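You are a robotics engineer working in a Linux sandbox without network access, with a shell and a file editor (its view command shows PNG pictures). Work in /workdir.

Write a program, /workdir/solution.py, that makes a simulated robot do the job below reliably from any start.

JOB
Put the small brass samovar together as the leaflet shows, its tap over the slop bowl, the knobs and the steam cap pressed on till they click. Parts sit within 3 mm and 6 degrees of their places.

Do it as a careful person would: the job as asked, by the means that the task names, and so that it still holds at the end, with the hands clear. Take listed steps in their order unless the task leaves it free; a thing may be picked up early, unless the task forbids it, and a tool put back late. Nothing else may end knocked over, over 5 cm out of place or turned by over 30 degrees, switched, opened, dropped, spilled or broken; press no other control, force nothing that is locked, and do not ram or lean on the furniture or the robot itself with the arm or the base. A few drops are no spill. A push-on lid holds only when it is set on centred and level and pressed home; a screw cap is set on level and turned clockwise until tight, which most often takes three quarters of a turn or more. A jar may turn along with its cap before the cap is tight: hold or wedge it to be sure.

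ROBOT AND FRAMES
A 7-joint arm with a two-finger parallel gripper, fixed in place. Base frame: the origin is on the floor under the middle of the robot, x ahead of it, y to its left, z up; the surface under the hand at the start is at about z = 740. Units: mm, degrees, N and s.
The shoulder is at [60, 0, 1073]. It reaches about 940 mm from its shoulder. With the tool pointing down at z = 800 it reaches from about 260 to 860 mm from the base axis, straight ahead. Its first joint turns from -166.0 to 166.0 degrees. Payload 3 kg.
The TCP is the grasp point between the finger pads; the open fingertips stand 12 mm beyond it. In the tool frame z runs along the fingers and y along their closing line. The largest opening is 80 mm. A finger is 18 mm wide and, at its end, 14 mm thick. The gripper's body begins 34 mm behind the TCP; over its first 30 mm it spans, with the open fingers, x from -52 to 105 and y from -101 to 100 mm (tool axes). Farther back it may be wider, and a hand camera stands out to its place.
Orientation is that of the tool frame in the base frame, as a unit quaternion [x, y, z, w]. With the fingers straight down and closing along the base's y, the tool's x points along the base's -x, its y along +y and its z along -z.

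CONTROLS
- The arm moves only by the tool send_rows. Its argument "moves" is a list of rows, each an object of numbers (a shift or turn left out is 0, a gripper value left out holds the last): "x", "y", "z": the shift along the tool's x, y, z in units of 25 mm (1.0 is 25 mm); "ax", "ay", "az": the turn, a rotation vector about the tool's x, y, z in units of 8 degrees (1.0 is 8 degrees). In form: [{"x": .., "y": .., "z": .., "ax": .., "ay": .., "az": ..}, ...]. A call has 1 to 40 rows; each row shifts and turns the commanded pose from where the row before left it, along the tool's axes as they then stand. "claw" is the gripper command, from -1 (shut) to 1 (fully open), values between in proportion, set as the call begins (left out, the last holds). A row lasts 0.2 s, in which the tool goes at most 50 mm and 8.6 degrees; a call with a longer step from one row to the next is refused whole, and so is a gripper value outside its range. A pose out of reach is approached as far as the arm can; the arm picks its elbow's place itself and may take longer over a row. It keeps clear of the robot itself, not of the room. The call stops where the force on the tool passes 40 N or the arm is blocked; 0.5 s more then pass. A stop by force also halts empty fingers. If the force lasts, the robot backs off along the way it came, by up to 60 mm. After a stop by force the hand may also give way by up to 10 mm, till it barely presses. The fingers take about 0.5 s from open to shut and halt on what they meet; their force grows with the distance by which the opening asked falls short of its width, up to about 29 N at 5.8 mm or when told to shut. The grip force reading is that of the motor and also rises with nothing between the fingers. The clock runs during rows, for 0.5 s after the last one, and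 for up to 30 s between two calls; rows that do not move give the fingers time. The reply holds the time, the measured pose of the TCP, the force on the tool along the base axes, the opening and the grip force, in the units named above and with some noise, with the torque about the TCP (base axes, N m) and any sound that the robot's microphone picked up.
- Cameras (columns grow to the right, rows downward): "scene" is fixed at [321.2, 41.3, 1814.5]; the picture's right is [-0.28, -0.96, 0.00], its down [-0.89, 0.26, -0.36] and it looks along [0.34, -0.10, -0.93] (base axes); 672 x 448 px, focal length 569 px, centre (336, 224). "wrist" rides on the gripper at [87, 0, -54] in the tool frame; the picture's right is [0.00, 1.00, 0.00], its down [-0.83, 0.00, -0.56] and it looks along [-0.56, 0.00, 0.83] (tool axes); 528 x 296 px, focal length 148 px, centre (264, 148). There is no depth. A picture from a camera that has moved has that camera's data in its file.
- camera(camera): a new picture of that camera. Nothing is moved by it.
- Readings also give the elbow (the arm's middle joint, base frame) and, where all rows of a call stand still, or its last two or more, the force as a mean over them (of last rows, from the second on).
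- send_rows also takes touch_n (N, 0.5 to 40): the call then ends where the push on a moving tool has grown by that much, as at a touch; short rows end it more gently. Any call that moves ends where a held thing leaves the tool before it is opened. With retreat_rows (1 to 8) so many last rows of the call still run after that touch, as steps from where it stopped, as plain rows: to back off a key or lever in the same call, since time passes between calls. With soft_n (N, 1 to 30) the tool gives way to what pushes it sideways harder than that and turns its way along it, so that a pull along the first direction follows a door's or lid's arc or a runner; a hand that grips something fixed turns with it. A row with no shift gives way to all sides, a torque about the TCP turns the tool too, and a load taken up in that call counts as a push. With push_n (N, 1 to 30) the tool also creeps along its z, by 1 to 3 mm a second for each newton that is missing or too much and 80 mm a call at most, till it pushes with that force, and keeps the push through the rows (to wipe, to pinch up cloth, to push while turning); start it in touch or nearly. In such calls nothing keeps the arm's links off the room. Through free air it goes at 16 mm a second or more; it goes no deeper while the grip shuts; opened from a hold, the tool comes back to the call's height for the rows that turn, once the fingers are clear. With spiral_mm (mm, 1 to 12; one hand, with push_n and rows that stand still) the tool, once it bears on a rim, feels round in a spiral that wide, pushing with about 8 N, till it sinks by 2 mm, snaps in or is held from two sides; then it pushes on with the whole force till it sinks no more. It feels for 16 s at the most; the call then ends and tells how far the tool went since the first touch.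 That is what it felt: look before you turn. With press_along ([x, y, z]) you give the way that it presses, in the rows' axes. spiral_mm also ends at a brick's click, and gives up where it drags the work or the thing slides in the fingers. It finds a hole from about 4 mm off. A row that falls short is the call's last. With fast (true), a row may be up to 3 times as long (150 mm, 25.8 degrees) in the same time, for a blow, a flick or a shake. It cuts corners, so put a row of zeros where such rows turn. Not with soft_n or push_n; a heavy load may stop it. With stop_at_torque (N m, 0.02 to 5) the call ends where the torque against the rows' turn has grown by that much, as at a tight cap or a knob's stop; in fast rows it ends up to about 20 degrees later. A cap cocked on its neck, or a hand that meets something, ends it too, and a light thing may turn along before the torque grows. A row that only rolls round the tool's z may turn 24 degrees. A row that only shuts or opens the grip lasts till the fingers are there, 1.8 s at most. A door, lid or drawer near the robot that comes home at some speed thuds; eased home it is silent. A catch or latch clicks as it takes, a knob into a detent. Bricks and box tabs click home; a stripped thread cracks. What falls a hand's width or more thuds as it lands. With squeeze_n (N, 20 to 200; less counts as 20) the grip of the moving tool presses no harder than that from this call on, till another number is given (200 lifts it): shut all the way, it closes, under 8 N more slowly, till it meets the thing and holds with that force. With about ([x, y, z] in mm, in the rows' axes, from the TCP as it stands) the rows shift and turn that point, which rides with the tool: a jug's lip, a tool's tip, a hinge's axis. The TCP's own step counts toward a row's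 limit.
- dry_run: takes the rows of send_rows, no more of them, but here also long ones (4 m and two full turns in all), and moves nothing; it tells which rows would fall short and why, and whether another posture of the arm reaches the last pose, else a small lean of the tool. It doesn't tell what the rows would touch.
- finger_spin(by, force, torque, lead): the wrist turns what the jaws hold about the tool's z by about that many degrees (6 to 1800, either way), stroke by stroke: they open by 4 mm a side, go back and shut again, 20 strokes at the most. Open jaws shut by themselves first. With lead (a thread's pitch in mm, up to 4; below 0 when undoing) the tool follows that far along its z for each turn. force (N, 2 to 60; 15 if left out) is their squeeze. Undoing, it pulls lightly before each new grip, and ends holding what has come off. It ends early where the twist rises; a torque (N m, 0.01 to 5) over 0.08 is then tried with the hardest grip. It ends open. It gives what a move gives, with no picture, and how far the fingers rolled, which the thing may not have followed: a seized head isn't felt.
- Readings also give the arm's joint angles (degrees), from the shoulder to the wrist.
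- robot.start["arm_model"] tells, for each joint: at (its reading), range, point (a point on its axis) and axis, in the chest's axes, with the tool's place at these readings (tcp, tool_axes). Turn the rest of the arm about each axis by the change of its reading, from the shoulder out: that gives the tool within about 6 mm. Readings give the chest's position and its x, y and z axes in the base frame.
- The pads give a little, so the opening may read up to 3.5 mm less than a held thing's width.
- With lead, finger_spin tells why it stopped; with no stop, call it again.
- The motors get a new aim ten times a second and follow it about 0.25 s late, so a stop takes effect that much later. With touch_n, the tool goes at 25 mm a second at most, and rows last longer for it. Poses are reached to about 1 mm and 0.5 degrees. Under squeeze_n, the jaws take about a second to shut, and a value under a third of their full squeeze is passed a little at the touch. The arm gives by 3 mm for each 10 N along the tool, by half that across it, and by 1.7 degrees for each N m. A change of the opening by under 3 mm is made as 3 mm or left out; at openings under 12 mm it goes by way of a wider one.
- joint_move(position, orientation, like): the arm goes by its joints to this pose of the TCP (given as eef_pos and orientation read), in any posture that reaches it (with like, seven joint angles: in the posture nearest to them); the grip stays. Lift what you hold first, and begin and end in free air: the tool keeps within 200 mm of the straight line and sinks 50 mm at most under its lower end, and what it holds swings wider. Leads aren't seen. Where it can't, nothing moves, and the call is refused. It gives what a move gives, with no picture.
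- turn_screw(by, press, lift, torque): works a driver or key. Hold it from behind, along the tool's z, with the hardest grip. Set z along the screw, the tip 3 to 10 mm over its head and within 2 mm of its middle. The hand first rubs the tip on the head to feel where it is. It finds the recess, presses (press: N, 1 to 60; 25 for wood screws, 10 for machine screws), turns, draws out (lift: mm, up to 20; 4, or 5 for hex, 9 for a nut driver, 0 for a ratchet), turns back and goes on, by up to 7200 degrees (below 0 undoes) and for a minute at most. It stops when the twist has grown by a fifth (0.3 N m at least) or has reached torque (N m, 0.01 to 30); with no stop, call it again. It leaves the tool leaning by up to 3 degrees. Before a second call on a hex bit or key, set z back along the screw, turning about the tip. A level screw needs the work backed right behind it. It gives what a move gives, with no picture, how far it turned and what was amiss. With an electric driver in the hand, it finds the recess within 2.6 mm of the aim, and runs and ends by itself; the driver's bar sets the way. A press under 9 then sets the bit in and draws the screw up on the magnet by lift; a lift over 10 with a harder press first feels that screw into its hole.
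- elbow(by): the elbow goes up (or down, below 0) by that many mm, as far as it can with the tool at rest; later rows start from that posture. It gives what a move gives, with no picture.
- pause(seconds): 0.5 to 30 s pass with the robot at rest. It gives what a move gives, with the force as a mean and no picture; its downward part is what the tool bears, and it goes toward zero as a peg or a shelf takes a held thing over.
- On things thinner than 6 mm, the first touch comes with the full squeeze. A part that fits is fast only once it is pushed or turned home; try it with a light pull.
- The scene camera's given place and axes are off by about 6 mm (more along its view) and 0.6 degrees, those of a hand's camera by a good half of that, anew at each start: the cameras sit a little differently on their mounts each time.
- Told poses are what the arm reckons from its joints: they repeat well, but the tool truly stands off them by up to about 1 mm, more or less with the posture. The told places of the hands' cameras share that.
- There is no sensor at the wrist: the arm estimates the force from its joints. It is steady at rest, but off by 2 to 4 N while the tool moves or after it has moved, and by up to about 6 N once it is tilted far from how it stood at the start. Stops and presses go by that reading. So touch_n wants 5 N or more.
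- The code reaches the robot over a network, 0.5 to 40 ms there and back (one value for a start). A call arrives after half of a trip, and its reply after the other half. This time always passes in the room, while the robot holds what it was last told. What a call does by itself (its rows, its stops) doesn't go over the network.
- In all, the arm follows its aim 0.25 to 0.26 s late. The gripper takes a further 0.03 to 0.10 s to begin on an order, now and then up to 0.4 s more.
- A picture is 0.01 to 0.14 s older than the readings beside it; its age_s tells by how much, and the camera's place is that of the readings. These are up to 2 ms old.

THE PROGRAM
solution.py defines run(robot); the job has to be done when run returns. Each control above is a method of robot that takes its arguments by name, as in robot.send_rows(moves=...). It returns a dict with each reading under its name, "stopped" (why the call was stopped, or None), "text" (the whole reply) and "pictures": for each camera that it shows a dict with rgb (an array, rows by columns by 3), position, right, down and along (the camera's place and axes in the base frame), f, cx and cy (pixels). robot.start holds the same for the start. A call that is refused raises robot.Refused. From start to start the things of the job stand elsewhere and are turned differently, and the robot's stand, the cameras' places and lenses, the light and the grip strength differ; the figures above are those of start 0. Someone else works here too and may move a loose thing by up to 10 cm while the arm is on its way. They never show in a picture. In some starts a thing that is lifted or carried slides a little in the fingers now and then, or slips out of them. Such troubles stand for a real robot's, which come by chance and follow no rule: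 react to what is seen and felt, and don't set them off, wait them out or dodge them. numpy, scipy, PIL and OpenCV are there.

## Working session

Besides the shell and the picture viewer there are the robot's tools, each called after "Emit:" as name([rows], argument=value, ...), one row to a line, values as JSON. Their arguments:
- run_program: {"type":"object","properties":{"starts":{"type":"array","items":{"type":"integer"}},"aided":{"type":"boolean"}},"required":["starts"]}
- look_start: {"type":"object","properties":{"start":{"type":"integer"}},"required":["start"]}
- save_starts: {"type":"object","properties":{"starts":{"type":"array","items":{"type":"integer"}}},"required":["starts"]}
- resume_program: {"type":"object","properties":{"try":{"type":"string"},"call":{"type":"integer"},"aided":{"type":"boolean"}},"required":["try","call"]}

Start 0 reads:
time: 0.0
eef_pos: [353.3, -238.7, 1074.3]
orientation: [0.0, 1.0, 0.0, 0.0]
force: [0.0, 0.0, 0.0]
wrist_torque: [0.0, 0.0, 0.0]
grip_width: 79.9
finger_force: 0.1
joint angles: [-23.4, -31.2, -14.6, 147.9, -8.4, 62.8, -32.1]
elbow: [-36.1, 19.2, 1385.0]
chest position: [0.1, 0.0, 1073.1]
chest axes: [[1.0, 0.0, 0.0], [0.0, 1.0, 0.0], [0.0, 0.0, 1.0]]
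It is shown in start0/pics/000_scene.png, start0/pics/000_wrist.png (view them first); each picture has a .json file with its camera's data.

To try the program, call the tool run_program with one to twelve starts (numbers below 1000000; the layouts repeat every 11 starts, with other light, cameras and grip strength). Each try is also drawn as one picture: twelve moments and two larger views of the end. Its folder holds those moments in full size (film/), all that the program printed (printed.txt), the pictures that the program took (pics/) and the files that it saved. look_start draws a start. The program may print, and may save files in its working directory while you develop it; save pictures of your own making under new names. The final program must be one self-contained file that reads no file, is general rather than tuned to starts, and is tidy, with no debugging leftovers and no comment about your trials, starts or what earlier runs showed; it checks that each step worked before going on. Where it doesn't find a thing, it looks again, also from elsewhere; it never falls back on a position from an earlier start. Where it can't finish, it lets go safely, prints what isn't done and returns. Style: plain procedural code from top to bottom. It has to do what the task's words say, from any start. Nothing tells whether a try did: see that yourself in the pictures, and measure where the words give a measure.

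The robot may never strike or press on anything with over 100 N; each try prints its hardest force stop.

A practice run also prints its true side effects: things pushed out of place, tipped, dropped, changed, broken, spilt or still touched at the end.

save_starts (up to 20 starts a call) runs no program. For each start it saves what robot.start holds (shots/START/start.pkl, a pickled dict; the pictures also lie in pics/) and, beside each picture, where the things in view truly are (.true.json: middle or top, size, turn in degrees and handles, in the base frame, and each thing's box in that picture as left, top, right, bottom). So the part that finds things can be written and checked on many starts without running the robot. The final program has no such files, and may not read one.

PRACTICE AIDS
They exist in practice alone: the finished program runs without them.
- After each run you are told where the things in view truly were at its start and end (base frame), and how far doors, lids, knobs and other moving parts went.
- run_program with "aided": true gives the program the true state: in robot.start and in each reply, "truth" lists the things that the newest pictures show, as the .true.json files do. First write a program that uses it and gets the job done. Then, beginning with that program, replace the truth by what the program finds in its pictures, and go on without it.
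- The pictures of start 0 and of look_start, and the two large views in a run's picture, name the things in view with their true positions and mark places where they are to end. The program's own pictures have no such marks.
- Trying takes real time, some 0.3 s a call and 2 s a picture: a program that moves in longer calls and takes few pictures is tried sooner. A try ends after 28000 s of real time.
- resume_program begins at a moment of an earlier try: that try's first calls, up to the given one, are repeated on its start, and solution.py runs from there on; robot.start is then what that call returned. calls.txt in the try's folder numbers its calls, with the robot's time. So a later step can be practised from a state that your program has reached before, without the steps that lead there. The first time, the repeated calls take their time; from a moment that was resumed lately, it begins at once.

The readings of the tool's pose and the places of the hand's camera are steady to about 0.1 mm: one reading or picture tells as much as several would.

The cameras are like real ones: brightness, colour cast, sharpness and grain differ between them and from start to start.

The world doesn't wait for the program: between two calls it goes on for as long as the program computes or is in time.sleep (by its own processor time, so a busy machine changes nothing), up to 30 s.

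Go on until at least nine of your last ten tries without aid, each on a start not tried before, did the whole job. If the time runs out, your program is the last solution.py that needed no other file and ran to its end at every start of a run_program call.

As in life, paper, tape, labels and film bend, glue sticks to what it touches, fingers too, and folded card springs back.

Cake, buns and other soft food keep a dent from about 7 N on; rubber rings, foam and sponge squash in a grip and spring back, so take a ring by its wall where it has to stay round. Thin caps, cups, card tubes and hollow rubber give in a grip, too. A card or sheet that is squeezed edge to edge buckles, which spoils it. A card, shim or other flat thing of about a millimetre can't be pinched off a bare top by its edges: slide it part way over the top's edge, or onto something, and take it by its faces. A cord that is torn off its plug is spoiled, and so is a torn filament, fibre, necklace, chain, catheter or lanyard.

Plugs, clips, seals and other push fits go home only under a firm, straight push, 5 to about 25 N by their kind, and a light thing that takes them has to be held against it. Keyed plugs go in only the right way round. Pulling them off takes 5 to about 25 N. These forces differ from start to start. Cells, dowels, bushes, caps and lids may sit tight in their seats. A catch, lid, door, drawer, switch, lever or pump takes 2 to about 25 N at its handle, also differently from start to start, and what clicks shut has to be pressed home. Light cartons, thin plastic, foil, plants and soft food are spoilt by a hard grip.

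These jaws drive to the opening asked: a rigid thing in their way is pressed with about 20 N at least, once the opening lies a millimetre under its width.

```bash
cd /workdir; ls -laR . | head -50; cat start0/pics/*.json; nproc; free -g; python3 -c "import sys,cv2,scipy,numpy;print(sys.version,cv2.__version__,scipy.__version__,numpy.__version__)"
```

```text
.:
total 16
drwxr-xr-x  4 agent agent 4096 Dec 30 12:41 .
drwxr-xr-x 22 root  root  4096 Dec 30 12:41 ..
drwxr-xr-x  2 agent agent 4096 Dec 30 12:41 pics
drwxr-xr-x  3 agent agent 4096 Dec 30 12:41 start0

./pics:
total 8
drwxr-xr-x 2 agent agent 4096 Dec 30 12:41 .
drwxr-xr-x 4 agent agent 4096 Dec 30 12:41 ..

./start0:
total 12
drwxr-xr-x 3 agent agent 4096 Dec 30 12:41 .
drwxr-xr-x 4 agent agent 4096 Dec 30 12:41 ..
drwxr-xr-x 2 agent agent 4096 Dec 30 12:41 pics

./start0/pics:
total 712
drwxr-xr-x 2 agent agent   4096 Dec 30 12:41 .
drwxr-xr-x 3 agent agent   4096 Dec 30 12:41 ..
-rw-r--r-- 1 agent agent    192 Jan  1  1970 000_scene.json
-rw-r--r-- 1 agent agent 464786 Jan  1  1970 000_scene.png
-rw-r--r-- 1 agent agent    191 Jan  1  1970 000_wrist.json
-rw-r--r-- 1 agent agent 242392 Jan  1  1970 000_wrist.png
{"position": [321.2, 41.3, 1814.5], "right": [-0.2835, -0.959, 0.0], "down": [-0.8947, 0.2645, -0.3598], "along": [0.345, -0.102, -0.933], "f": 568.6, "cx": 336.0, "cy": 224.0, "age_s": 0.081}{"position": [266.5, -239.2, 1128.8], "right": [0.0006, 1.0, 0.0004], "down": [0.8267, -0.0006, 0.5628], "along": [0.5628, 0.0, -0.8267], "f": 147.6, "cx": 264.0, "cy": 148.0, "age_s": 0.081}2
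               total        used        free      shared  buff/cache   available
Mem:               3           0           3           0           0           3
Swap:              0           0           0
3.13.15 (main, Aug  5 2026, 12:25:43) [GCC 15.3.0] 4.12.0 1.16.1 2.3.5
```

View /workdir/start0/pics/000_scene.png

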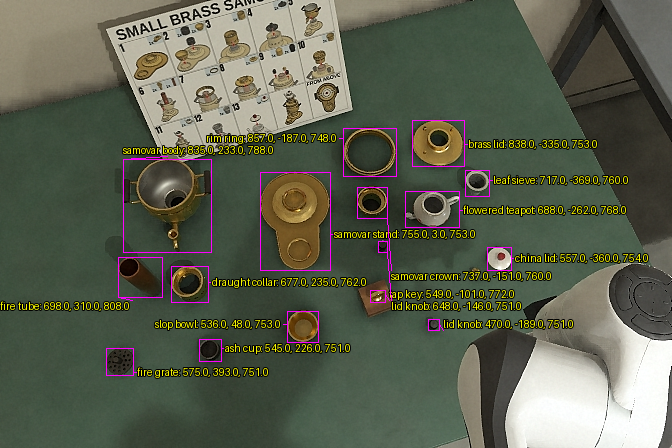

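View /workdir/start0/pics/000_wrist.png

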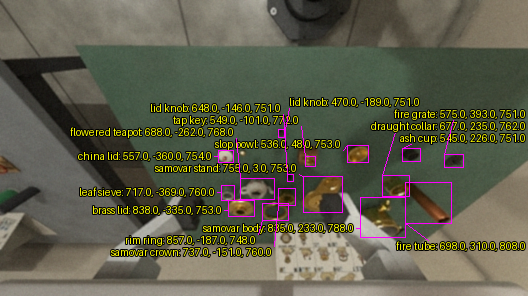

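Emit:
save_starts(starts=[0,1,2,3,4,5,6,7,8,9,10])

```text
shots/0: start.pkl, pics/000_scene.true.json, pics/000_wrist.true.json
shots/1: start.pkl, pics/000_scene.true.json, pics/000_wrist.true.json
shots/2: start.pkl, pics/000_scene.true.json, pics/000_wrist.true.json
shots/3: start.pkl, pics/000_scene.true.json, pics/000_wrist.true.json
shots/4: start.pkl, pics/000_scene.true.json, pics/000_wrist.true.json
shots/5: start.pkl, pics/000_scene.true.json, pics/000_wrist.true.json
shots/6: start.pkl, pics/000_scene.true.json, pics/000_wrist.true.json
shots/7: start.pkl, pics/000_scene.true.json, pics/000_wrist.true.json
shots/8: start.pkl, pics/000_scene.true.json, pics/000_wrist.true.json
shots/9: start.pkl, pics/000_scene.true.json, pics/000_wrist.true.json
shots/10: start.pkl, pics/000_scene.true.json, pics/000_wrist.true.json
```

Emit:
look_start(start=1)

```text
time: 0.0
eef_pos: [468.4, 56.5, 1020.6]
orientation: [0.0, 1.0, 0.0, 0.0]
force: [0.0, 0.0, 0.0]
wrist_torque: [0.0, 0.0, 0.0]
grip_width: 80.0
finger_force: 0.0
joint angles: [7.4, -19.8, 0.5, 147.7, 0.2, 52.1, 7.7]
elbow: [30.9, -3.0, 1398.1]
chest position: [-0.0, 0.0, 1073.0]
chest axes: [[1.0, 0.0, 0.0], [0.0, 1.0, 0.0], [0.0, 0.0, 1.0]]
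pictures: runs/002_start1/pics/000_scene.png, runs/002_start1/pics/000_wrist.png
```

```bash
cd /workdir; ls -R shots/0 runs; cat shots/0/pics/000_scene.true.json; python3 -c "
import pickle
d=pickle.load(open('shots/0/start.pkl','rb'))
for k,v in d.items():
    if k!='pictures': print(k,v)
"
```

```text
runs:
002_start1

runs/002_start1:
pics

runs/002_start1/pics:
000_scene.json
000_scene.png
000_wrist.json
000_wrist.png

shots/0:
pics
start.pkl

shots/0/pics:
000_scene.json
000_scene.png
000_scene.true.json
000_wrist.json
000_wrist.png
000_wrist.true.json
{"time_s": 0.0, "things": [{"name": "samovar stand", "centre": [755.0, 3.0, 753.0], "size": [140.0, 213.0, 26.0], "yaw": -100.0, "tilt": 0, "foot_top_z": [740.0, 766.0], "box": [260, 172, 330, 270]}, {"name": "slop bowl", "centre": [536.0, 48.0, 753.0], "size": [58.0, 56.0, 27.0], "yaw": -57.0, "tilt": 0, "foot_top_z": [740.0, 767.0], "box": [287, 311, 318, 342]}, {"name": "ash cup", "centre": [545.0, 226.0, 751.0], "size": [36.0, 36.0, 22.0], "yaw": -72.0, "tilt": 0, "foot_top_z": [740.0, 762.0], "box": [199, 339, 221, 361]}, {"name": "draught collar", "centre": [677.0, 235.0, 762.0], "size": [59.0, 59.0, 44.0], "yaw": -79.0, "tilt": 0, "foot_top_z": [740.0, 784.0], "box": [171, 266, 208, 302]}, {"name": "fire grate", "centre": [575.0, 393.0, 751.0], "size": [49.0, 49.0, 23.0], "yaw": -100.0, "tilt": 0, "foot_top_z": [740.0, 763.0], "box": [106, 348, 133, 375]}, {"name": "samovar body", "centre": [835.0, 233.0, 788.0], "size": [169.0, 166.0, 96.0], "yaw": -100.0, "tilt": 0, "foot_top_z": [740.0, 836.0], "box": [123, 159, 211, 252]}, {"name": "fire tube", "centre": [698.0, 310.0, 808.0], "size": [38.0, 38.0, 137.0], "yaw": -92.0, "tilt": 0, "foot_top_z": [740.0, 877.0], "box": [118, 257, 162, 297]}, {"name": "tap key",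 "centre": [549.0, -101.0, 772.0], "size": [28.0, 18.0, 52.0], "yaw": -86.0, "tilt": 0, "foot_top_z": [746.0, 798.0], "box": [370, 290, 385, 302]}, {"name": "rim ring", "centre": [857.0, -187.0, 748.0], "size": [111.0, 111.0, 17.0], "yaw": -91.0, "tilt": 0, "foot_top_z": [740.0, 757.0], "box": [343, 128, 396, 176]}, {"name": "brass lid", "centre": [838.0, -335.0, 753.0], "size": [110.0, 110.0, 26.0], "yaw": -65.0, "tilt": 0, "foot_top_z": [740.0, 766.0], "box": [412, 120, 464, 166]}, {"name": "samovar crown", "centre": [737.0, -151.0, 760.0], "size": [60.0, 60.0, 40.0], "yaw": -89.0, "tilt": 0, "foot_top_z": [740.0, 780.0], "box": [357, 187, 387, 218]}, {"name": "flowered teapot", "centre": [688.0, -262.0, 768.0], "size": [122.0, 72.0, 56.0], "yaw": -85.0, "tilt": 0, "foot_top_z": [740.0, 796.0], "box": [405, 191, 459, 227]}, {"name": "leaf sieve", "centre": [717.0, -369.0, 760.0], "size": [46.0, 46.0, 40.0], "yaw": -85.0, "tilt": 0, "foot_top_z": [740.0, 780.0], "box": [465, 170, 489, 196]}, {"name": "china lid", "centre": [557.0, -360.0, 754.0], "size": [46.0, 46.0, 28.0], "yaw": -92.0, "tilt": 0, "foot_top_z": [740.0, 768.0], "box": [487, 247, 511, 270]}, {"name": "lid knob", "centre": [648.0, -146.0, 751.0], "size": [19.0, 19.0, 22.0], "yaw": -59.0, "tilt": 0, "foot_top_z": [740.0, 762.0], "box": [378, 241, 387, 252]}, {"name": "lid knob", "centre": [470.0, -189.0, 751.0], "size": [19.0, 19.0, 22.0], "yaw": -96.0, "tilt": 0, "foot_top_z": [740.0, 762.0], "box": [428, 319, 439, 330]}]}stopped None
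text time: 0.0
eef_pos: [353.3, -238.7, 1074.3]
orientation: [0.0, 1.0, 0.0, 0.0]
force: [0.0, 0.0, 0.0]
wrist_torque: [0.0, 0.0, 0.0]
grip_width: 79.9
finger_force: 0.1
joint angles: [-23.4, -31.2, -14.6, 147.9, -8.4, 62.8, -32.1]
elbow: [-36.1, 19.2, 1385.0]
chest position: [0.1, 0.0, 1073.1]
chest axes: [[1.0, 0.0, 0.0], [0.0, 1.0, 0.0], [0.0, 0.0, 1.0]]
time 0.0
eef_pos [353.3, -238.7, 1074.3]
orientation [0.0, 1.0, 0.0, 0.0]
force [0.0, 0.0, 0.0]
wrist_torque [0.0, 0.0, 0.0]
grip_width 79.9
finger_force 0.1
joint angles [-23.4, -31.2, -14.6, 147.9, -8.4, 62.8, -32.1]
elbow [-36.1, 19.2, 1385.0]
chest position [0.1, 0.0, 1073.1]
chest axes [[1.0, 0.0, 0.0], [0.0, 1.0, 0.0], [0.0, 0.0, 1.0]]
arm_model {'at': [-23.4, -31.24, -14.55, 147.91, -8.41, 62.77, -32.06], 'range': [[-164.0, 164.0], [-99.0, 99.0], [-164.0, 164.0], [6.0, 174.0], [-164.0, 164.0], [-33.0, 179.0], [-209.0, 119.0]], 'point': [[60.0, 0.0, 0.0], [60.0, 0.0, 0.0], [-90.4, 65.1, 270.2], [-36.0, 18.9, 311.6], [278.7, -192.2, 208.4], [278.7, -192.2, 208.4], [353.3, -238.8, 101.4]], 'axis': [[0.0, 0.0, 1.0], [0.3971, 0.9178, 0.0], [-0.4759, 0.2059, 0.855], [0.5815, 0.8031, 0.1303], [0.7538, -0.4715, -0.4577], [0.5304, 0.8477, 0.0002], [-0.0001, 0.0003, -1.0]], 'slides': [False, False, False, False, False, False, False], 'tcp': [353.3, -238.8, 1.4], 'tool_axes': [[-1.0, -0.0004, 0.0001], [-0.0004, 1.0, 0.0003], [-0.0001, 0.0003, -1.0]]}
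```

View /workdir/runs/002_start1/pics/000_scene.png

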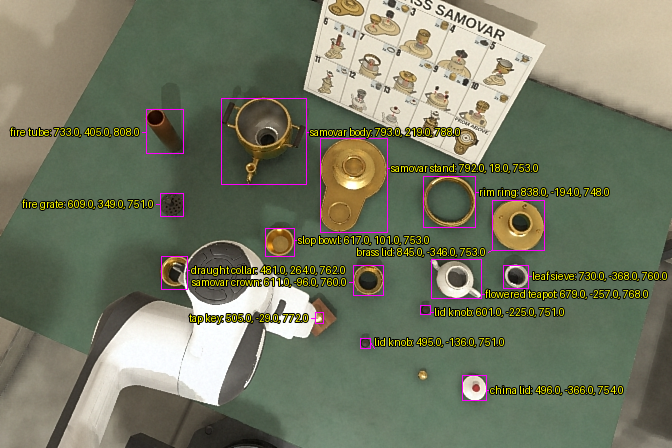

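```bash
cd /workdir; cat > sheet.py <<'E'
import cv2,numpy as np,pickle,json
ims=[]
for s in range(11):
    d=pickle.load(open(f'shots/{s}/start.pkl','rb'))
    p=d['pictures']['scene']
    im=np.array(p['rgb'])[:,:,::-1].copy()
    cv2.putText(im,str(s),(5,25),0,1,(0,0,255),2)
    ims.append(im)
    print(s,d['eef_pos'],p['position'],p['along'],p['f'],d['pictures']['wrist']['f'],d['chest position'])
ims.append(ims[0]*0)
for k in range(3):
    cv2.imwrite(f'pics/sheet{k}.png',np.vstack([np.hstack(ims[k*4:k*4+2]),np.hstack(ims[k*4+2:k*4+4])]))
T={}
for s in range(11):
    seen={}
    for c in ['scene','wrist']:
        for t in json.load(open(f'shots/{s}/pics/000_{c}.true.json'))['things']:
            seen[(t['name'],tuple(t['centre']))]=t
    for k,t in seen.items(): T.setdefault(t['name'],[]).append((s,t['centre'],t['yaw'],t['size'],t['foot_top_z']))
for n,l in T.items():
    print(n)
    for x in l: print('   ',x)
E
python3 sheet.py
```

```text
0 [353.3, -238.7, 1074.3] [ 321.2   41.3 1814.5] [ 0.345 -0.102 -0.933] 568.6 147.6 [0.1, 0.0, 1073.1]
1 [468.4, 56.5, 1020.6] [ 416.3  -80.1 1886.7] [ 0.2283  0.0941 -0.969 ] 560.4 147.6 [-0.0, 0.0, 1073.0]
2 [403.9, -79.7, 1044.2] [ 305.4 -362.8 2138.1] [ 0.1944  0.2477 -0.9491] 615.4 147.6 [0.2, -0.1, 1072.9]
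3 [453.9, -53.5, 986.1] [ 475.7   17.7 1893.8] [ 0.0964 -0.0433 -0.9944] 403.6 147.6 [0.1, 0.1, 1073.2]
4 [496.6, -134.2, 1081.4] [ 297.6 -720.9 1509.4] [ 0.2894  0.6534 -0.6995] 532.1 147.6 [0.0, -0.1, 1072.8]
5 [498.6, -107.4, 995.4] [ 469.2  118.  1891.9] [ 0.1199 -0.1148 -0.9861] 369.6 147.6 [-0.2, 0.0, 1072.8]
6 [474.4, 152.2, 1018.6] [ 354.2 -221.9 1849.7] [ 0.2263  0.2003 -0.9532] 477.3 147.6 [0.2, 0.2, 1073.2]
7 [449.9, -11.3, 1064.2] [ 408.2 -104.6 1869. ] [ 0.1969  0.0991 -0.9754] 514.0 147.6 [-0.1, 0.1, 1072.9]
8 [422.7, 366.7, 998.9] [ 452.5   35.2 1870. ] [ 0.2616 -0.0611 -0.9632] 600.5 147.6 [-0.1, -0.1, 1072.9]
9 [388.6, 290.5, 1059.2] [ 331.6  116.4 1833.2] [ 0.3332 -0.134  -0.9333] 576.2 147.6 [-0.1, 0.0, 1072.8]
10 [446.5, 128.5, 1057.9] [ 425.8  -38.6 1887.9] [ 0.238   0.0092 -0.9712] 615.4 147.6 [0.1, -0.2, 1072.9]
samovar stand
    (0, [755.0, 3.0, 753.0], -100.0, [140.0, 213.0, 26.0], [740.0, 766.0])
    (1, [792.0, 18.0, 753.0], -85.0, [140.0, 213.0, 26.0], [740.0, 766.0])
    (2, [771.0, -14.0, 753.0], -92.0, [140.0, 213.0, 26.0], [740.0, 766.0])
    (3, [751.0, 9.0, 753.0], -87.0, [140.0, 213.0, 26.0], [740.0, 766.0])
    (4, [713.0, 12.0, 753.0], -90.0, [140.0, 213.0, 26.0], [740.0, 766.0])
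    (5, [693.0, 6.0, 753.0], -92.0, [140.0, 213.0, 26.0], [740.0, 766.0])
    (6, [756.0, -12.0, 753.0], -91.0, [140.0, 213.0, 26.0], [740.0, 766.0])
    (7, [745.0, 4.0, 753.0], -88.0, [140.0, 213.0, 26.0], [740.0, 766.0])
    (8, [719.0, 13.0, 753.0], -89.0, [140.0, 213.0, 26.0], [740.0, 766.0])
    (9, [740.0, 11.0, 753.0], -86.0, [140.0, 213.0, 26.0], [740.0, 766.0])
    (10, [724.0, 15.0, 753.0], -90.0, [140.0, 213.0, 26.0], [740.0, 766.0])
slop bowl
    (0, [536.0, 48.0, 753.0], -57.0, [58.0, 56.0, 27.0], [740.0, 767.0])
    (1, [617.0, 101.0, 753.0], -71.0, [58.0, 56.0, 27.0], [740.0, 767.0])
    (2, [531.0, 25.0, 753.0], -62.0, [58.0, 56.0, 27.0], [740.0, 767.0])
    (3, [570.0, 50.0, 753.0], -83.0, [58.0, 56.0, 27.0], [740.0, 767.0])
    (4, [534.0, 45.0, 753.0], -121.0, [58.0, 56.0, 27.0], [740.0, 767.0])
    (5, [527.0, 55.0, 753.0], -68.0, [58.0, 56.0, 27.0], [740.0, 767.0])
    (6, [620.0, 121.0, 753.0], -82.0, [58.0, 56.0, 27.0], [740.0, 767.0])
    (7, [542.0, 121.0, 753.0], -114.0, [58.0, 56.0, 27.0], [740.0, 767.0])
    (8, [539.0, 113.0, 753.0], -84.0, [58.0, 56.0, 27.0], [740.0, 767.0])
    (9, [543.0, 4.0, 753.0], -89.0, [58.0, 56.0, 27.0], [740.0, 767.0])
    (10, [568.0, 62.0, 753.0], -100.0, [58.0, 56.0, 27.0], [740.0, 767.0])
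ash cup
    (0, [545.0, 226.0, 751.0], -72.0, [36.0, 36.0, 22.0], [740.0, 762.0])
    (1, [498.0, 184.0, 751.0], -65.0, [36.0, 36.0, 22.0], [740.0, 762.0])
    (2, [503.0, 168.0, 751.0], -87.0, [36.0, 36.0, 22.0], [740.0, 762.0])
    (3, [670.0, 196.0, 751.0], -93.0, [36.0, 36.0, 22.0], [740.0, 762.0])
    (4, [550.0, 252.0, 751.0], -117.0, [36.0, 36.0, 22.0], [740.0, 762.0])
    (5, [611.0, 184.0, 751.0], -119.0, [36.0, 36.0, 22.0], [740.0, 762.0])
    (6, [628.0, 247.0, 751.0], -94.0, [36.0, 36.0, 22.0], [740.0, 762.0])
    (7, [636.0, 200.0, 751.0], -72.0, [36.0, 36.0, 22.0], [740.0, 762.0])
    (8, [526.0, 233.0, 751.0], -70.0, [36.0, 36.0, 22.0], [740.0, 762.0])
    (9, [471.0, 168.0, 751.0], -56.0, [36.0, 36.0, 22.0], [740.0, 762.0])
    (10, [631.0, 195.0, 751.0], -92.0, [36.0, 36.0, 22.0], [740.0, 762.0])
draught collar
    (0, [677.0, 235.0, 762.0], -79.0, [59.0, 59.0, 44.0], [740.0, 784.0])
    (1, [481.0, 264.0, 762.0], -114.0, [59.0, 59.0, 44.0], [740.0, 784.0])
    (2, [536.0, 309.0, 762.0], -99.0, [59.0, 59.0, 44.0], [740.0, 784.0])
    (3, [511.0, 278.0, 762.0], -102.0, [59.0, 59.0, 44.0], [740.0, 784.0])
    (4, [465.0, 249.0, 762.0], -129.0, [59.0, 59.0, 44.0], [740.0, 784.0])
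    (5, [486.0, 268.0, 762.0], -78.0, [59.0, 59.0, 44.0], [740.0, 784.0])
    (6, [489.0, 246.0, 762.0], -67.0, [59.0, 59.0, 44.0], [740.0, 784.0])
    (7, [524.0, 323.0, 762.0], -69.0, [59.0, 59.0, 44.0], [740.0, 784.0])
    (8, [606.0, 319.0, 762.0], -62.0, [59.0, 59.0, 44.0], [740.0, 784.0])
    (9, [491.0, 297.0, 762.0], -84.0, [59.0, 59.0, 44.0], [740.0, 784.0])
    (10, [539.0, 305.0, 762.0], -119.0, [59.0, 59.0, 44.0], [740.0, 784.0])
fire grate
    (0, [575.0, 393.0, 751.0], -100.0, [49.0, 49.0, 23.0], [740.0, 763.0])
    (1, [609.0, 349.0, 751.0], -123.0, [49.0, 49.0, 23.0], [740.0, 763.0])
    (2, [499.0, 399.0, 751.0], -126.0, [49.0, 49.0, 23.0], [740.0, 763.0])
    (3, [641.0, 348.0, 751.0], -67.0, [49.0, 49.0, 23.0], [740.0, 763.0])
    (4, [574.0, 439.0, 751.0], -67.0, [49.0, 49.0, 23.0], [740.0, 763.0])
    (5, [637.0, 361.0, 751.0], -92.0, [49.0, 49.0, 23.0], [740.0, 763.0])
    (6, [498.0, 382.0, 751.0], -72.0, [49.0, 49.0, 23.0], [740.0, 763.0])
    (7, [568.0, 411.0, 751.0], -63.0, [49.0, 49.0, 23.0], [740.0, 763.0])
    (8, [707.0, 448.0, 751.0], -62.0, [49.0, 49.0, 23.0], [740.0, 763.0])
    (9, [630.0, 315.0, 751.0], -70.0, [49.0, 49.0, 23.0], [740.0, 763.0])
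    (10, [632.0, 406.0, 751.0], -88.0, [49.0, 49.0, 23.0], [740.0, 763.0])
samovar body
    (0, [835.0, 233.0, 788.0], -100.0, [169.0, 166.0, 96.0], [740.0, 836.0])
    (1, [793.0, 219.0, 788.0], -87.0, [169.0, 166.0, 96.0], [740.0, 836.0])
    (2, [738.0, 225.0, 788.0], -87.0, [169.0, 166.0, 96.0], [740.0, 836.0])
    (3, [817.0, 228.0, 788.0], -98.0, [169.0, 166.0, 96.0], [740.0, 836.0])
    (4, [753.0, 223.0, 788.0], -85.0, [169.0, 166.0, 96.0], [740.0, 836.0])
    (5, [759.0, 207.0, 788.0], -110.0, [169.0, 166.0, 96.0], [740.0, 836.0])
    (6, [786.0, 225.0, 788.0], -80.0, [169.0, 166.0, 96.0], [740.0, 836.0])
    (7, [791.0, 227.0, 788.0], -79.0, [169.0, 166.0, 96.0], [740.0, 836.0])
    (8, [771.0, 222.0, 788.0], -109.0, [169.0, 166.0, 96.0], [740.0, 836.0])
    (9, [808.0, 222.0, 788.0], -118.0, [169.0, 166.0, 96.0], [740.0, 836.0])
    (10, [776.0, 198.0, 788.0], -95.0, [169.0, 166.0, 96.0], [740.0, 836.0])
fire tube
    (0, [698.0, 310.0, 808.0], -92.0, [38.0, 38.0, 137.0], [740.0, 877.0])
    (1, [733.0, 405.0, 808.0], -71.0, [38.0, 38.0, 137.0], [740.0, 877.0])
    (2, [898.0, 268.0, 808.0], -101.0, [38.0, 38.0, 137.0], [740.0, 877.0])
    (3, [697.0, 420.0, 808.0], -101.0, [38.0, 38.0, 137.0], [740.0, 877.0])
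    (4, [844.0, 363.0, 808.0], -93.0, [38.0, 38.0, 137.0], [740.0, 877.0])
    (5, [750.0, 437.0, 808.0], -88.0, [38.0, 38.0, 137.0], [740.0, 877.0])
    (6, [831.0, 391.0, 808.0], -107.0, [38.0, 38.0, 137.0], [740.0, 877.0])
    (7, [709.0, 390.0, 808.0], -65.0, [38.0, 38.0, 137.0], [740.0, 877.0])
    (8, [696.0, 371.0, 808.0], -110.0, [38.0, 38.0, 137.0], [740.0, 877.0])
    (9, [732.0, 431.0, 808.0], -122.0, [38.0, 38.0, 137.0], [740.0, 877.0])
    (10, [810.0, 391.0, 808.0], -127.0, [38.0, 38.0, 137.0], [740.0, 877.0])
tap key
    (0, [549.0, -101.0, 772.0], -86.0, [28.0, 18.0, 52.0], [746.0, 798.0])
    (1, [505.0, -29.0, 772.0], -117.0, [28.0, 18.0, 52.0], [746.0, 798.0])
    (2, [591.0, -123.0, 772.0], -81.0, [28.0, 18.0, 52.0], [746.0, 798.0])
    (3, [568.0, -79.0, 772.0], -112.0, [28.0, 18.0, 52.0], [746.0, 798.0])
    (4, [534.0, -88.0, 772.0], -118.0, [28.0, 18.0, 52.0], [746.0, 798.0])
    (5, [513.0, -41.0, 772.0], -84.0, [28.0, 18.0, 52.0], [746.0, 798.0])
    (6, [526.0, 17.0, 772.0], -114.0, [28.0, 18.0, 52.0], [746.0, 798.0])
    (7, [515.0, -46.0, 772.0], -103.0, [28.0, 18.0, 52.0], [746.0, 798.0])
    (8, [525.0, -20.0, 772.0], -94.0, [28.0, 18.0, 52.0], [746.0, 798.0])
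    (9, [569.0, -74.0, 772.0], -97.0, [28.0, 18.0, 52.0], [746.0, 798.0])
    (10, [527.0, -41.0, 772.0], -82.0, [28.0, 18.0, 52.0], [746.0, 798.0])
rim ring
    (0, [857.0, -187.0, 748.0], -91.0, [111.0, 111.0, 17.0], [740.0, 757.0])
    (1, [838.0, -194.0, 748.0], -81.0, [111.0, 111.0, 17.0], [740.0, 757.0])
    (2, [831.0, -190.0, 748.0], -82.0, [111.0, 111.0, 17.0], [740.0, 757.0])
    (3, [845.0, -158.0, 748.0], -100.0, [111.0, 111.0, 17.0], [740.0, 757.0])
    (4, [840.0, -166.0, 748.0], -87.0, [111.0, 111.0, 17.0], [740.0, 757.0])
    (5, [825.0, -171.0, 748.0], -104.0, [111.0, 111.0, 17.0], [740.0, 757.0])
    (6, [805.0, -186.0, 748.0], -95.0, [111.0, 111.0, 17.0], [740.0, 757.0])
    (7, [835.0, -212.0, 748.0], -78.0, [111.0, 111.0, 17.0], [740.0, 757.0])
    (8, [842.0, -151.0, 748.0], -63.0, [111.0, 111.0, 17.0], [740.0, 757.0])
    (9, [849.0, -149.0, 748.0], -99.0, [111.0, 111.0, 17.0], [740.0, 757.0])
    (10, [802.0, -167.0, 748.0], -82.0, [111.0, 111.0, 17.0], [740.0, 757.0])
brass lid
    (0, [838.0, -335.0, 753.0], -65.0, [110.0, 110.0, 26.0], [740.0, 766.0])
    (1, [845.0, -346.0, 753.0], -89.0, [110.0, 110.0, 26.0], [740.0, 766.0])
    (2, [801.0, -343.0, 753.0], -80.0, [110.0, 110.0, 26.0], [740.0, 766.0])
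    (3, [839.0, -352.0, 753.0], -105.0, [110.0, 110.0, 26.0], [740.0, 766.0])
    (4, [834.0, -345.0, 753.0], -88.0, [110.0, 110.0, 26.0], [740.0, 766.0])
    (5, [856.0, -336.0, 753.0], -98.0, [110.0, 110.0, 26.0], [740.0, 766.0])
    (6, [834.0, -335.0, 753.0], -113.0, [110.0, 110.0, 26.0], [740.0, 766.0])
    (7, [836.0, -355.0, 753.0], -86.0, [110.0, 110.0, 26.0], [740.0, 766.0])
    (8, [815.0, -335.0, 753.0], -56.0, [110.0, 110.0, 26.0], [740.0, 766.0])
    (9, [798.0, -338.0, 753.0], -88.0, [110.0, 110.0, 26.0], [740.0, 766.0])
    (10, [804.0, -375.0, 753.0], -80.0, [110.0, 110.0, 26.0], [740.0, 766.0])
samovar crown
    (0, [737.0, -151.0, 760.0], -89.0, [60.0, 60.0, 40.0], [740.0, 780.0])
    (1, [611.0, -96.0, 760.0], -69.0, [60.0, 60.0, 40.0], [740.0, 780.0])
    (2, [698.0, -146.0, 760.0], -89.0, [60.0, 60.0, 40.0], [740.0, 780.0])
    (3, [705.0, -131.0, 760.0], -88.0, [60.0, 60.0, 40.0], [740.0, 780.0])
    (4, [630.0, -126.0, 760.0], -60.0, [60.0, 60.0, 40.0], [740.0, 780.0])
    (5, [644.0, -133.0, 760.0], -92.0, [60.0, 60.0, 40.0], [740.0, 780.0])
    (6, [671.0, -145.0, 760.0], -95.0, [60.0, 60.0, 40.0], [740.0, 780.0])
    (7, [628.0, -123.0, 760.0], -98.0, [60.0, 60.0, 40.0], [740.0, 780.0])
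    (8, [676.0, -108.0, 760.0], -82.0, [60.0, 60.0, 40.0], [740.0, 780.0])
    (9, [697.0, -140.0, 760.0], -85.0, [60.0, 60.0, 40.0], [740.0, 780.0])
    (10, [688.0, -118.0, 760.0], -92.0, [60.0, 60.0, 40.0], [740.0, 780.0])
flowered teapot
    (0, [688.0, -262.0, 768.0], -85.0, [122.0, 72.0, 56.0], [740.0, 796.0])
    (1, [679.0, -257.0, 768.0], -104.0, [122.0, 72.0, 56.0], [740.0, 796.0])
    (2, [656.0, -285.0, 768.0], -91.0, [122.0, 72.0, 56.0], [740.0, 796.0])
    (3, [698.0, -272.0, 768.0], -100.0, [122.0, 72.0, 56.0], [740.0, 796.0])
    (4, [705.0, -258.0, 768.0], -87.0, [122.0, 72.0, 56.0], [740.0, 796.0])
    (5, [649.0, -249.0, 768.0], -88.0, [122.0, 72.0, 56.0], [740.0, 796.0])
    (6, [657.0, -260.0, 768.0], -101.0, [122.0, 72.0, 56.0], [740.0, 796.0])
    (7, [655.0, -256.0, 768.0], -94.0, [122.0, 72.0, 56.0], [740.0, 796.0])
    (8, [664.0, -251.0, 768.0], -104.0, [122.0, 72.0, 56.0], [740.0, 796.0])
    (9, [668.0, -259.0, 768.0], -95.0, [122.0, 72.0, 56.0], [740.0, 796.0])
    (10, [672.0, -247.0, 768.0], -88.0, [122.0, 72.0, 56.0], [740.0, 796.0])
leaf sieve
    (0, [717.0, -369.0, 760.0], -85.0, [46.0, 46.0, 40.0], [740.0, 780.0])
    (1, [730.0, -368.0, 760.0], -87.0, [46.0, 46.0, 40.0], [740.0, 780.0])
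    (2, [682.0, -390.0, 760.0], -81.0, [46.0, 46.0, 40.0], [740.0, 780.0])
    (3, [703.0, -416.0, 760.0], -119.0, [46.0, 46.0, 40.0], [740.0, 780.0])
    (4, [674.0, -432.0, 760.0], -105.0, [46.0, 46.0, 40.0], [740.0, 780.0])
    (5, [709.0, -427.0, 760.0], -121.0, [46.0, 46.0, 40.0], [740.0, 780.0])
    (6, [705.0, -403.0, 760.0], -69.0, [46.0, 46.0, 40.0], [740.0, 780.0])
    (7, [700.0, -397.0, 760.0], -118.0, [46.0, 46.0, 40.0], [740.0, 780.0])
    (8, [658.0, -362.0, 760.0], -83.0, [46.0, 46.0, 40.0], [740.0, 780.0])
    (9, [672.0, -373.0, 760.0], -80.0, [46.0, 46.0, 40.0], [740.0, 780.0])
    (10, [694.0, -386.0, 760.0], -112.0, [46.0, 46.0, 40.0], [740.0, 780.0])
china lid
    (0, [557.0, -360.0, 754.0], -92.0, [46.0, 46.0, 28.0], [740.0, 768.0])
    (1, [496.0, -366.0, 754.0], -59.0, [46.0, 46.0, 28.0], [740.0, 768.0])
    (2, [497.0, -284.0, 754.0], -67.0, [46.0, 46.0, 28.0], [740.0, 768.0])
    (3, [475.0, -342.0, 754.0], -63.0, [46.0, 46.0, 28.0], [740.0, 768.0])
    (4, [532.0, -388.0, 754.0], -84.0, [46.0, 46.0, 28.0], [740.0, 768.0])
    (5, [461.0, -360.0, 754.0], -64.0, [46.0, 46.0, 28.0], [740.0, 768.0])
    (6, [484.0, -274.0, 754.0], -125.0, [46.0, 46.0, 28.0], [740.0, 768.0])
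    (7, [523.0, -349.0, 754.0], -114.0, [46.0, 46.0, 28.0], [740.0, 768.0])
    (8, [487.0, -298.0, 754.0], -96.0, [46.0, 46.0, 28.0], [740.0, 768.0])
    (9, [558.0, -400.0, 754.0], -79.0, [46.0, 46.0, 28.0], [740.0, 768.0])
    (10, [580.0, -386.0, 754.0], -56.0, [46.0, 46.0, 28.0], [740.0, 768.0])
lid knob
    (0, [648.0, -146.0, 751.0], -59.0, [19.0, 19.0, 22.0], [740.0, 762.0])
    (0, [470.0, -189.0, 751.0], -96.0, [19.0, 19.0, 22.0], [740.0, 762.0])
    (1, [495.0, -136.0, 751.0], -74.0, [19.0, 19.0, 22.0], [740.0, 762.0])
    (1, [601.0, -225.0, 751.0], -73.0, [19.0, 19.0, 22.0], [740.0, 762.0])
    (2, [497.0, -101.0, 751.0], -126.0, [19.0, 19.0, 22.0], [740.0, 762.0])
    (2, [534.0, -222.0, 751.0], -94.0, [19.0, 19.0, 22.0], [740.0, 762.0])
    (3, [554.0, -140.0, 751.0], -95.0, [19.0, 19.0, 22.0], [740.0, 762.0])
    (3, [573.0, -287.0, 751.0], -75.0, [19.0, 19.0, 22.0], [740.0, 762.0])
    (4, [628.0, -224.0, 751.0], -82.0, [19.0, 19.0, 22.0], [740.0, 762.0])
    (4, [484.0, -168.0, 751.0], -109.0, [19.0, 19.0, 22.0], [740.0, 762.0])
    (5, [543.0, -229.0, 751.0], -88.0, [19.0, 19.0, 22.0], [740.0, 762.0])
    (5, [479.0, -174.0, 751.0], -106.0, [19.0, 19.0, 22.0], [740.0, 762.0])
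    (6, [577.0, -126.0, 751.0], -67.0, [19.0, 19.0, 22.0], [740.0, 762.0])
    (6, [573.0, -205.0, 751.0], -97.0, [19.0, 19.0, 22.0], [740.0, 762.0])
    (7, [543.0, -142.0, 751.0], -80.0, [19.0, 19.0, 22.0], [740.0, 762.0])
    (7, [485.0, -150.0, 751.0], -98.0, [19.0, 19.0, 22.0], [740.0, 762.0])
    (8, [575.0, -165.0, 751.0], -59.0, [19.0, 19.0, 22.0], [740.0, 762.0])
    (8, [575.0, -275.0, 751.0], -112.0, [19.0, 19.0, 22.0], [740.0, 762.0])
    (9, [499.0, -109.0, 751.0], -60.0, [19.0, 19.0, 22.0], [740.0, 762.0])
    (9, [629.0, -147.0, 751.0], -88.0, [19.0, 19.0, 22.0], [740.0, 762.0])
    (10, [466.0, -84.0, 751.0], -121.0, [19.0, 19.0, 22.0], [740.0, 762.0])
    (10, [621.0, -147.0, 751.0], -63.0, [19.0, 19.0, 22.0], [740.0, 762.0])
```

View /workdir/pics/sheet0.png

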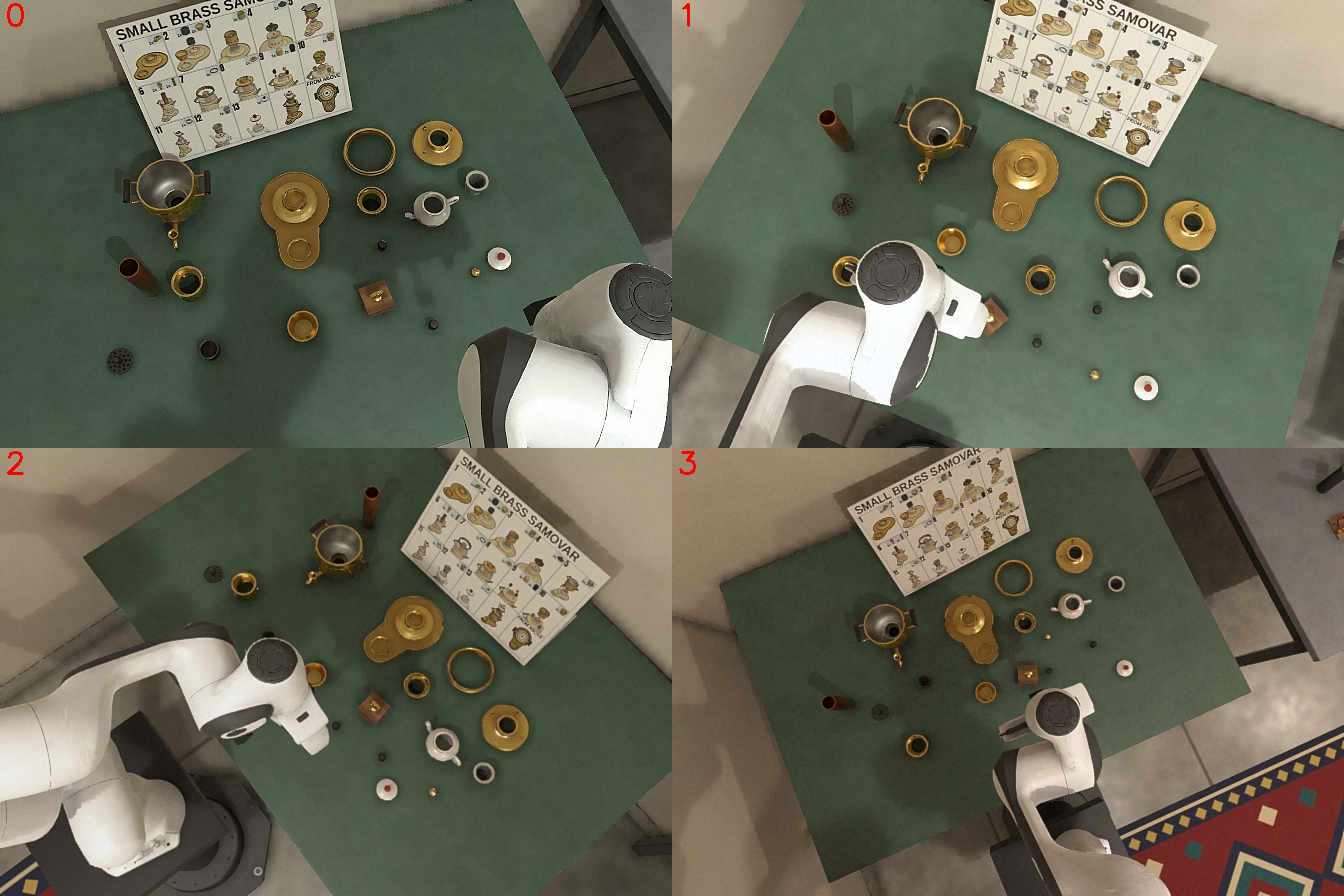

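View /workdir/pics/sheet1.png

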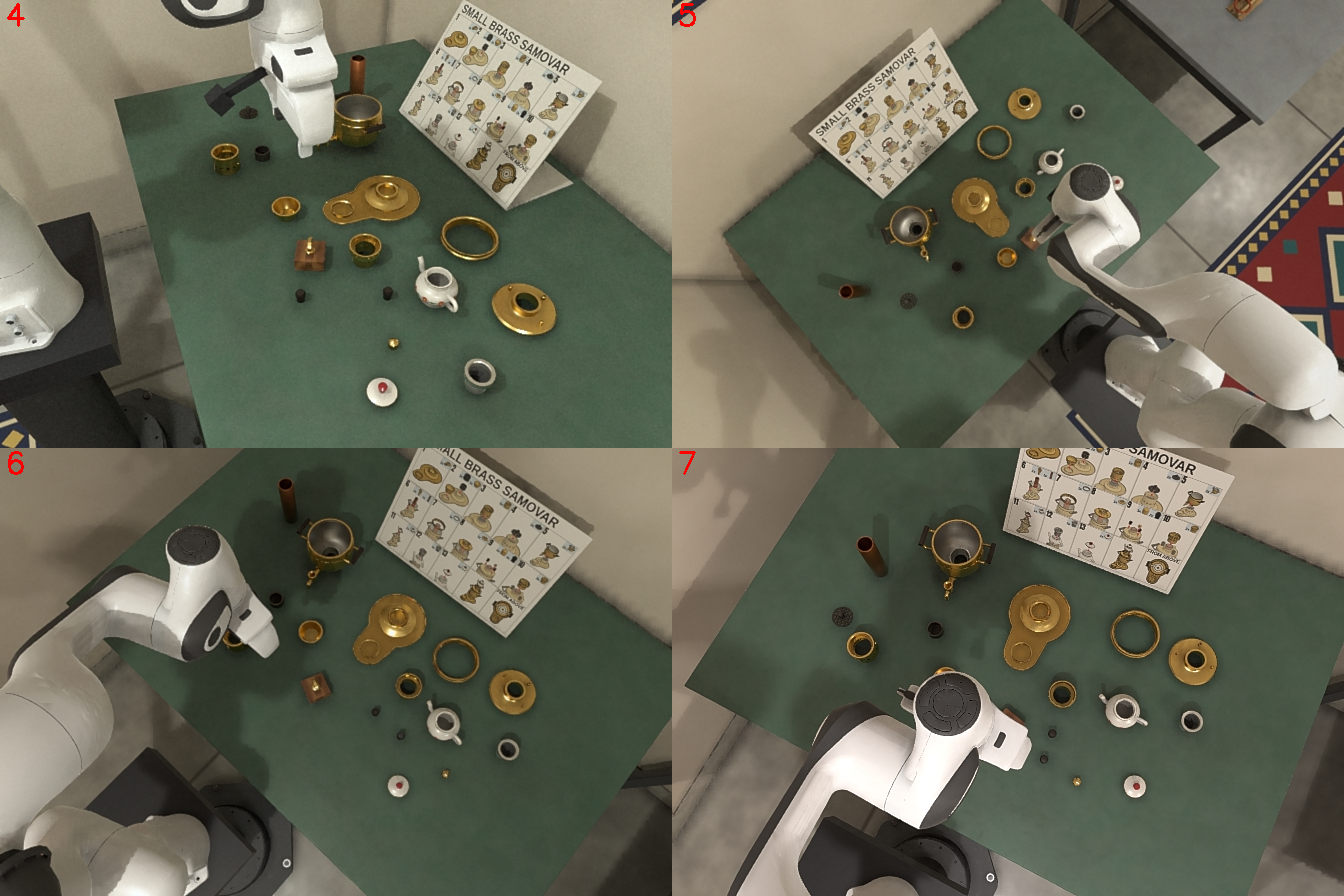

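View /workdir/pics/sheet2.png

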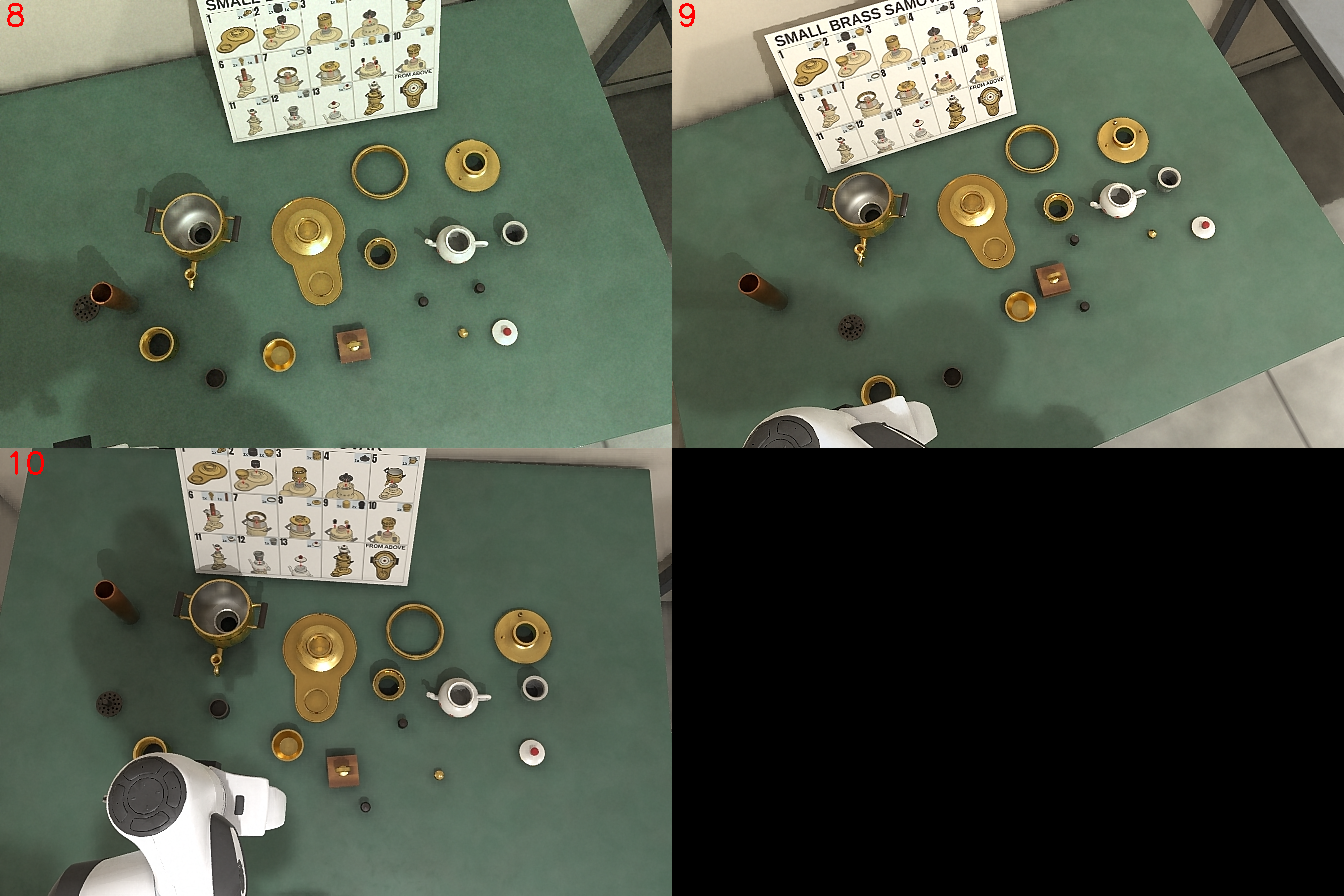

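```bash
cd /workdir; cat > lib.py <<'E'
import numpy as np, pickle, json, cv2
from scipy.spatial.transform import Rotation as Rot
def ray(p,u,v):
    d=np.array(p['along'])+np.array(p['right'])*(u-p['cx'])/p['f']+np.array(p['down'])*(v-p['cy'])/p['f']
    return d/np.linalg.norm(d)
def back(p,u,v,z):
    d=ray(p,u,v); o=np.array(p['position']); return o+d*(z-o[2])/d[2]
def proj(p,P):
    d=np.asarray(P,float)-np.array(p['position'])
    w=d@np.array(p['along'])
    return np.stack([p['cx']+p['f']*(d@np.array(p['right']))/w,p['cy']+p['f']*(d@np.array(p['down']))/w],-1)
def start(s): return pickle.load(open(f'/workdir/shots/{s}/start.pkl','rb'))
def loadpic(path):
    p=json.load(open(path.replace('.png','.json')))
    p['rgb']=cv2.imread(path)[:,:,::-1].copy()
    return p
E
python3 -c "
from lib import *
p=start(9)['pictures']['scene']
bl=back(p,828-672,171,740);br=back(p,1016-672,113,740);print(bl,br,np.linalg.norm(bl-br))
for z in (900,950,1000): print(back(p,765-672,35,z))
p=start(4)['pictures']['scene']
print(back(p,399,108,740),back(p,506,208,740))
for z in (900,930,950,970,1000): 
    a,b=back(p,463,2,z),back(p,601,80,z);print(a,b,np.linalg.norm(a-b))
p=start(0)['pictures']['scene']
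print(back(p,165,161,740),back(p,352,109,740))
im=np.array(start(9)['pictures']['scene']['rgb'])[:180,80:360,::-1]
cv2.imwrite('pics/leaf9.png',cv2.resize(im,None,fx=5,fy=5,interpolation=cv2.INTER_CUBIC))
"
```

```text
[974.49067263 266.73020619 740.        ] [ 957.60449178 -154.30406712  740.        ] 421.37275944523543
[1218.00070046  280.07507395  900.        ]
[1170.508164    271.30551362  950.        ]
[1123.01562754  262.53595329 1000.        ]
[947.70150129 333.23053245 740.        ] [ 967.15528337 -104.39952717  740.        ]
[1247.84444142  529.7538387   900.        ] [1286.67203101   31.50173018  900.        ] 499.7626890404281
[1201.06509577  468.18571405  930.        ] [1237.98125167   -5.53806618  930.        ] 475.15999676735146
[1169.87886533  427.14029762  950.        ] [1205.52073211  -30.23126376  950.        ] 458.75820191863386
[1138.69263489  386.09488119  970.        ] [1173.06021255  -54.92446134  970.        ] 442.3564070699164
[1091.91328924  324.52675654 1000.        ] [1124.36943321  -91.9642577  1000.        ] 417.75371479683974
[958.09204673 230.30429026 740.        ] [ 968.19654926 -186.63419447  740.        ]
```

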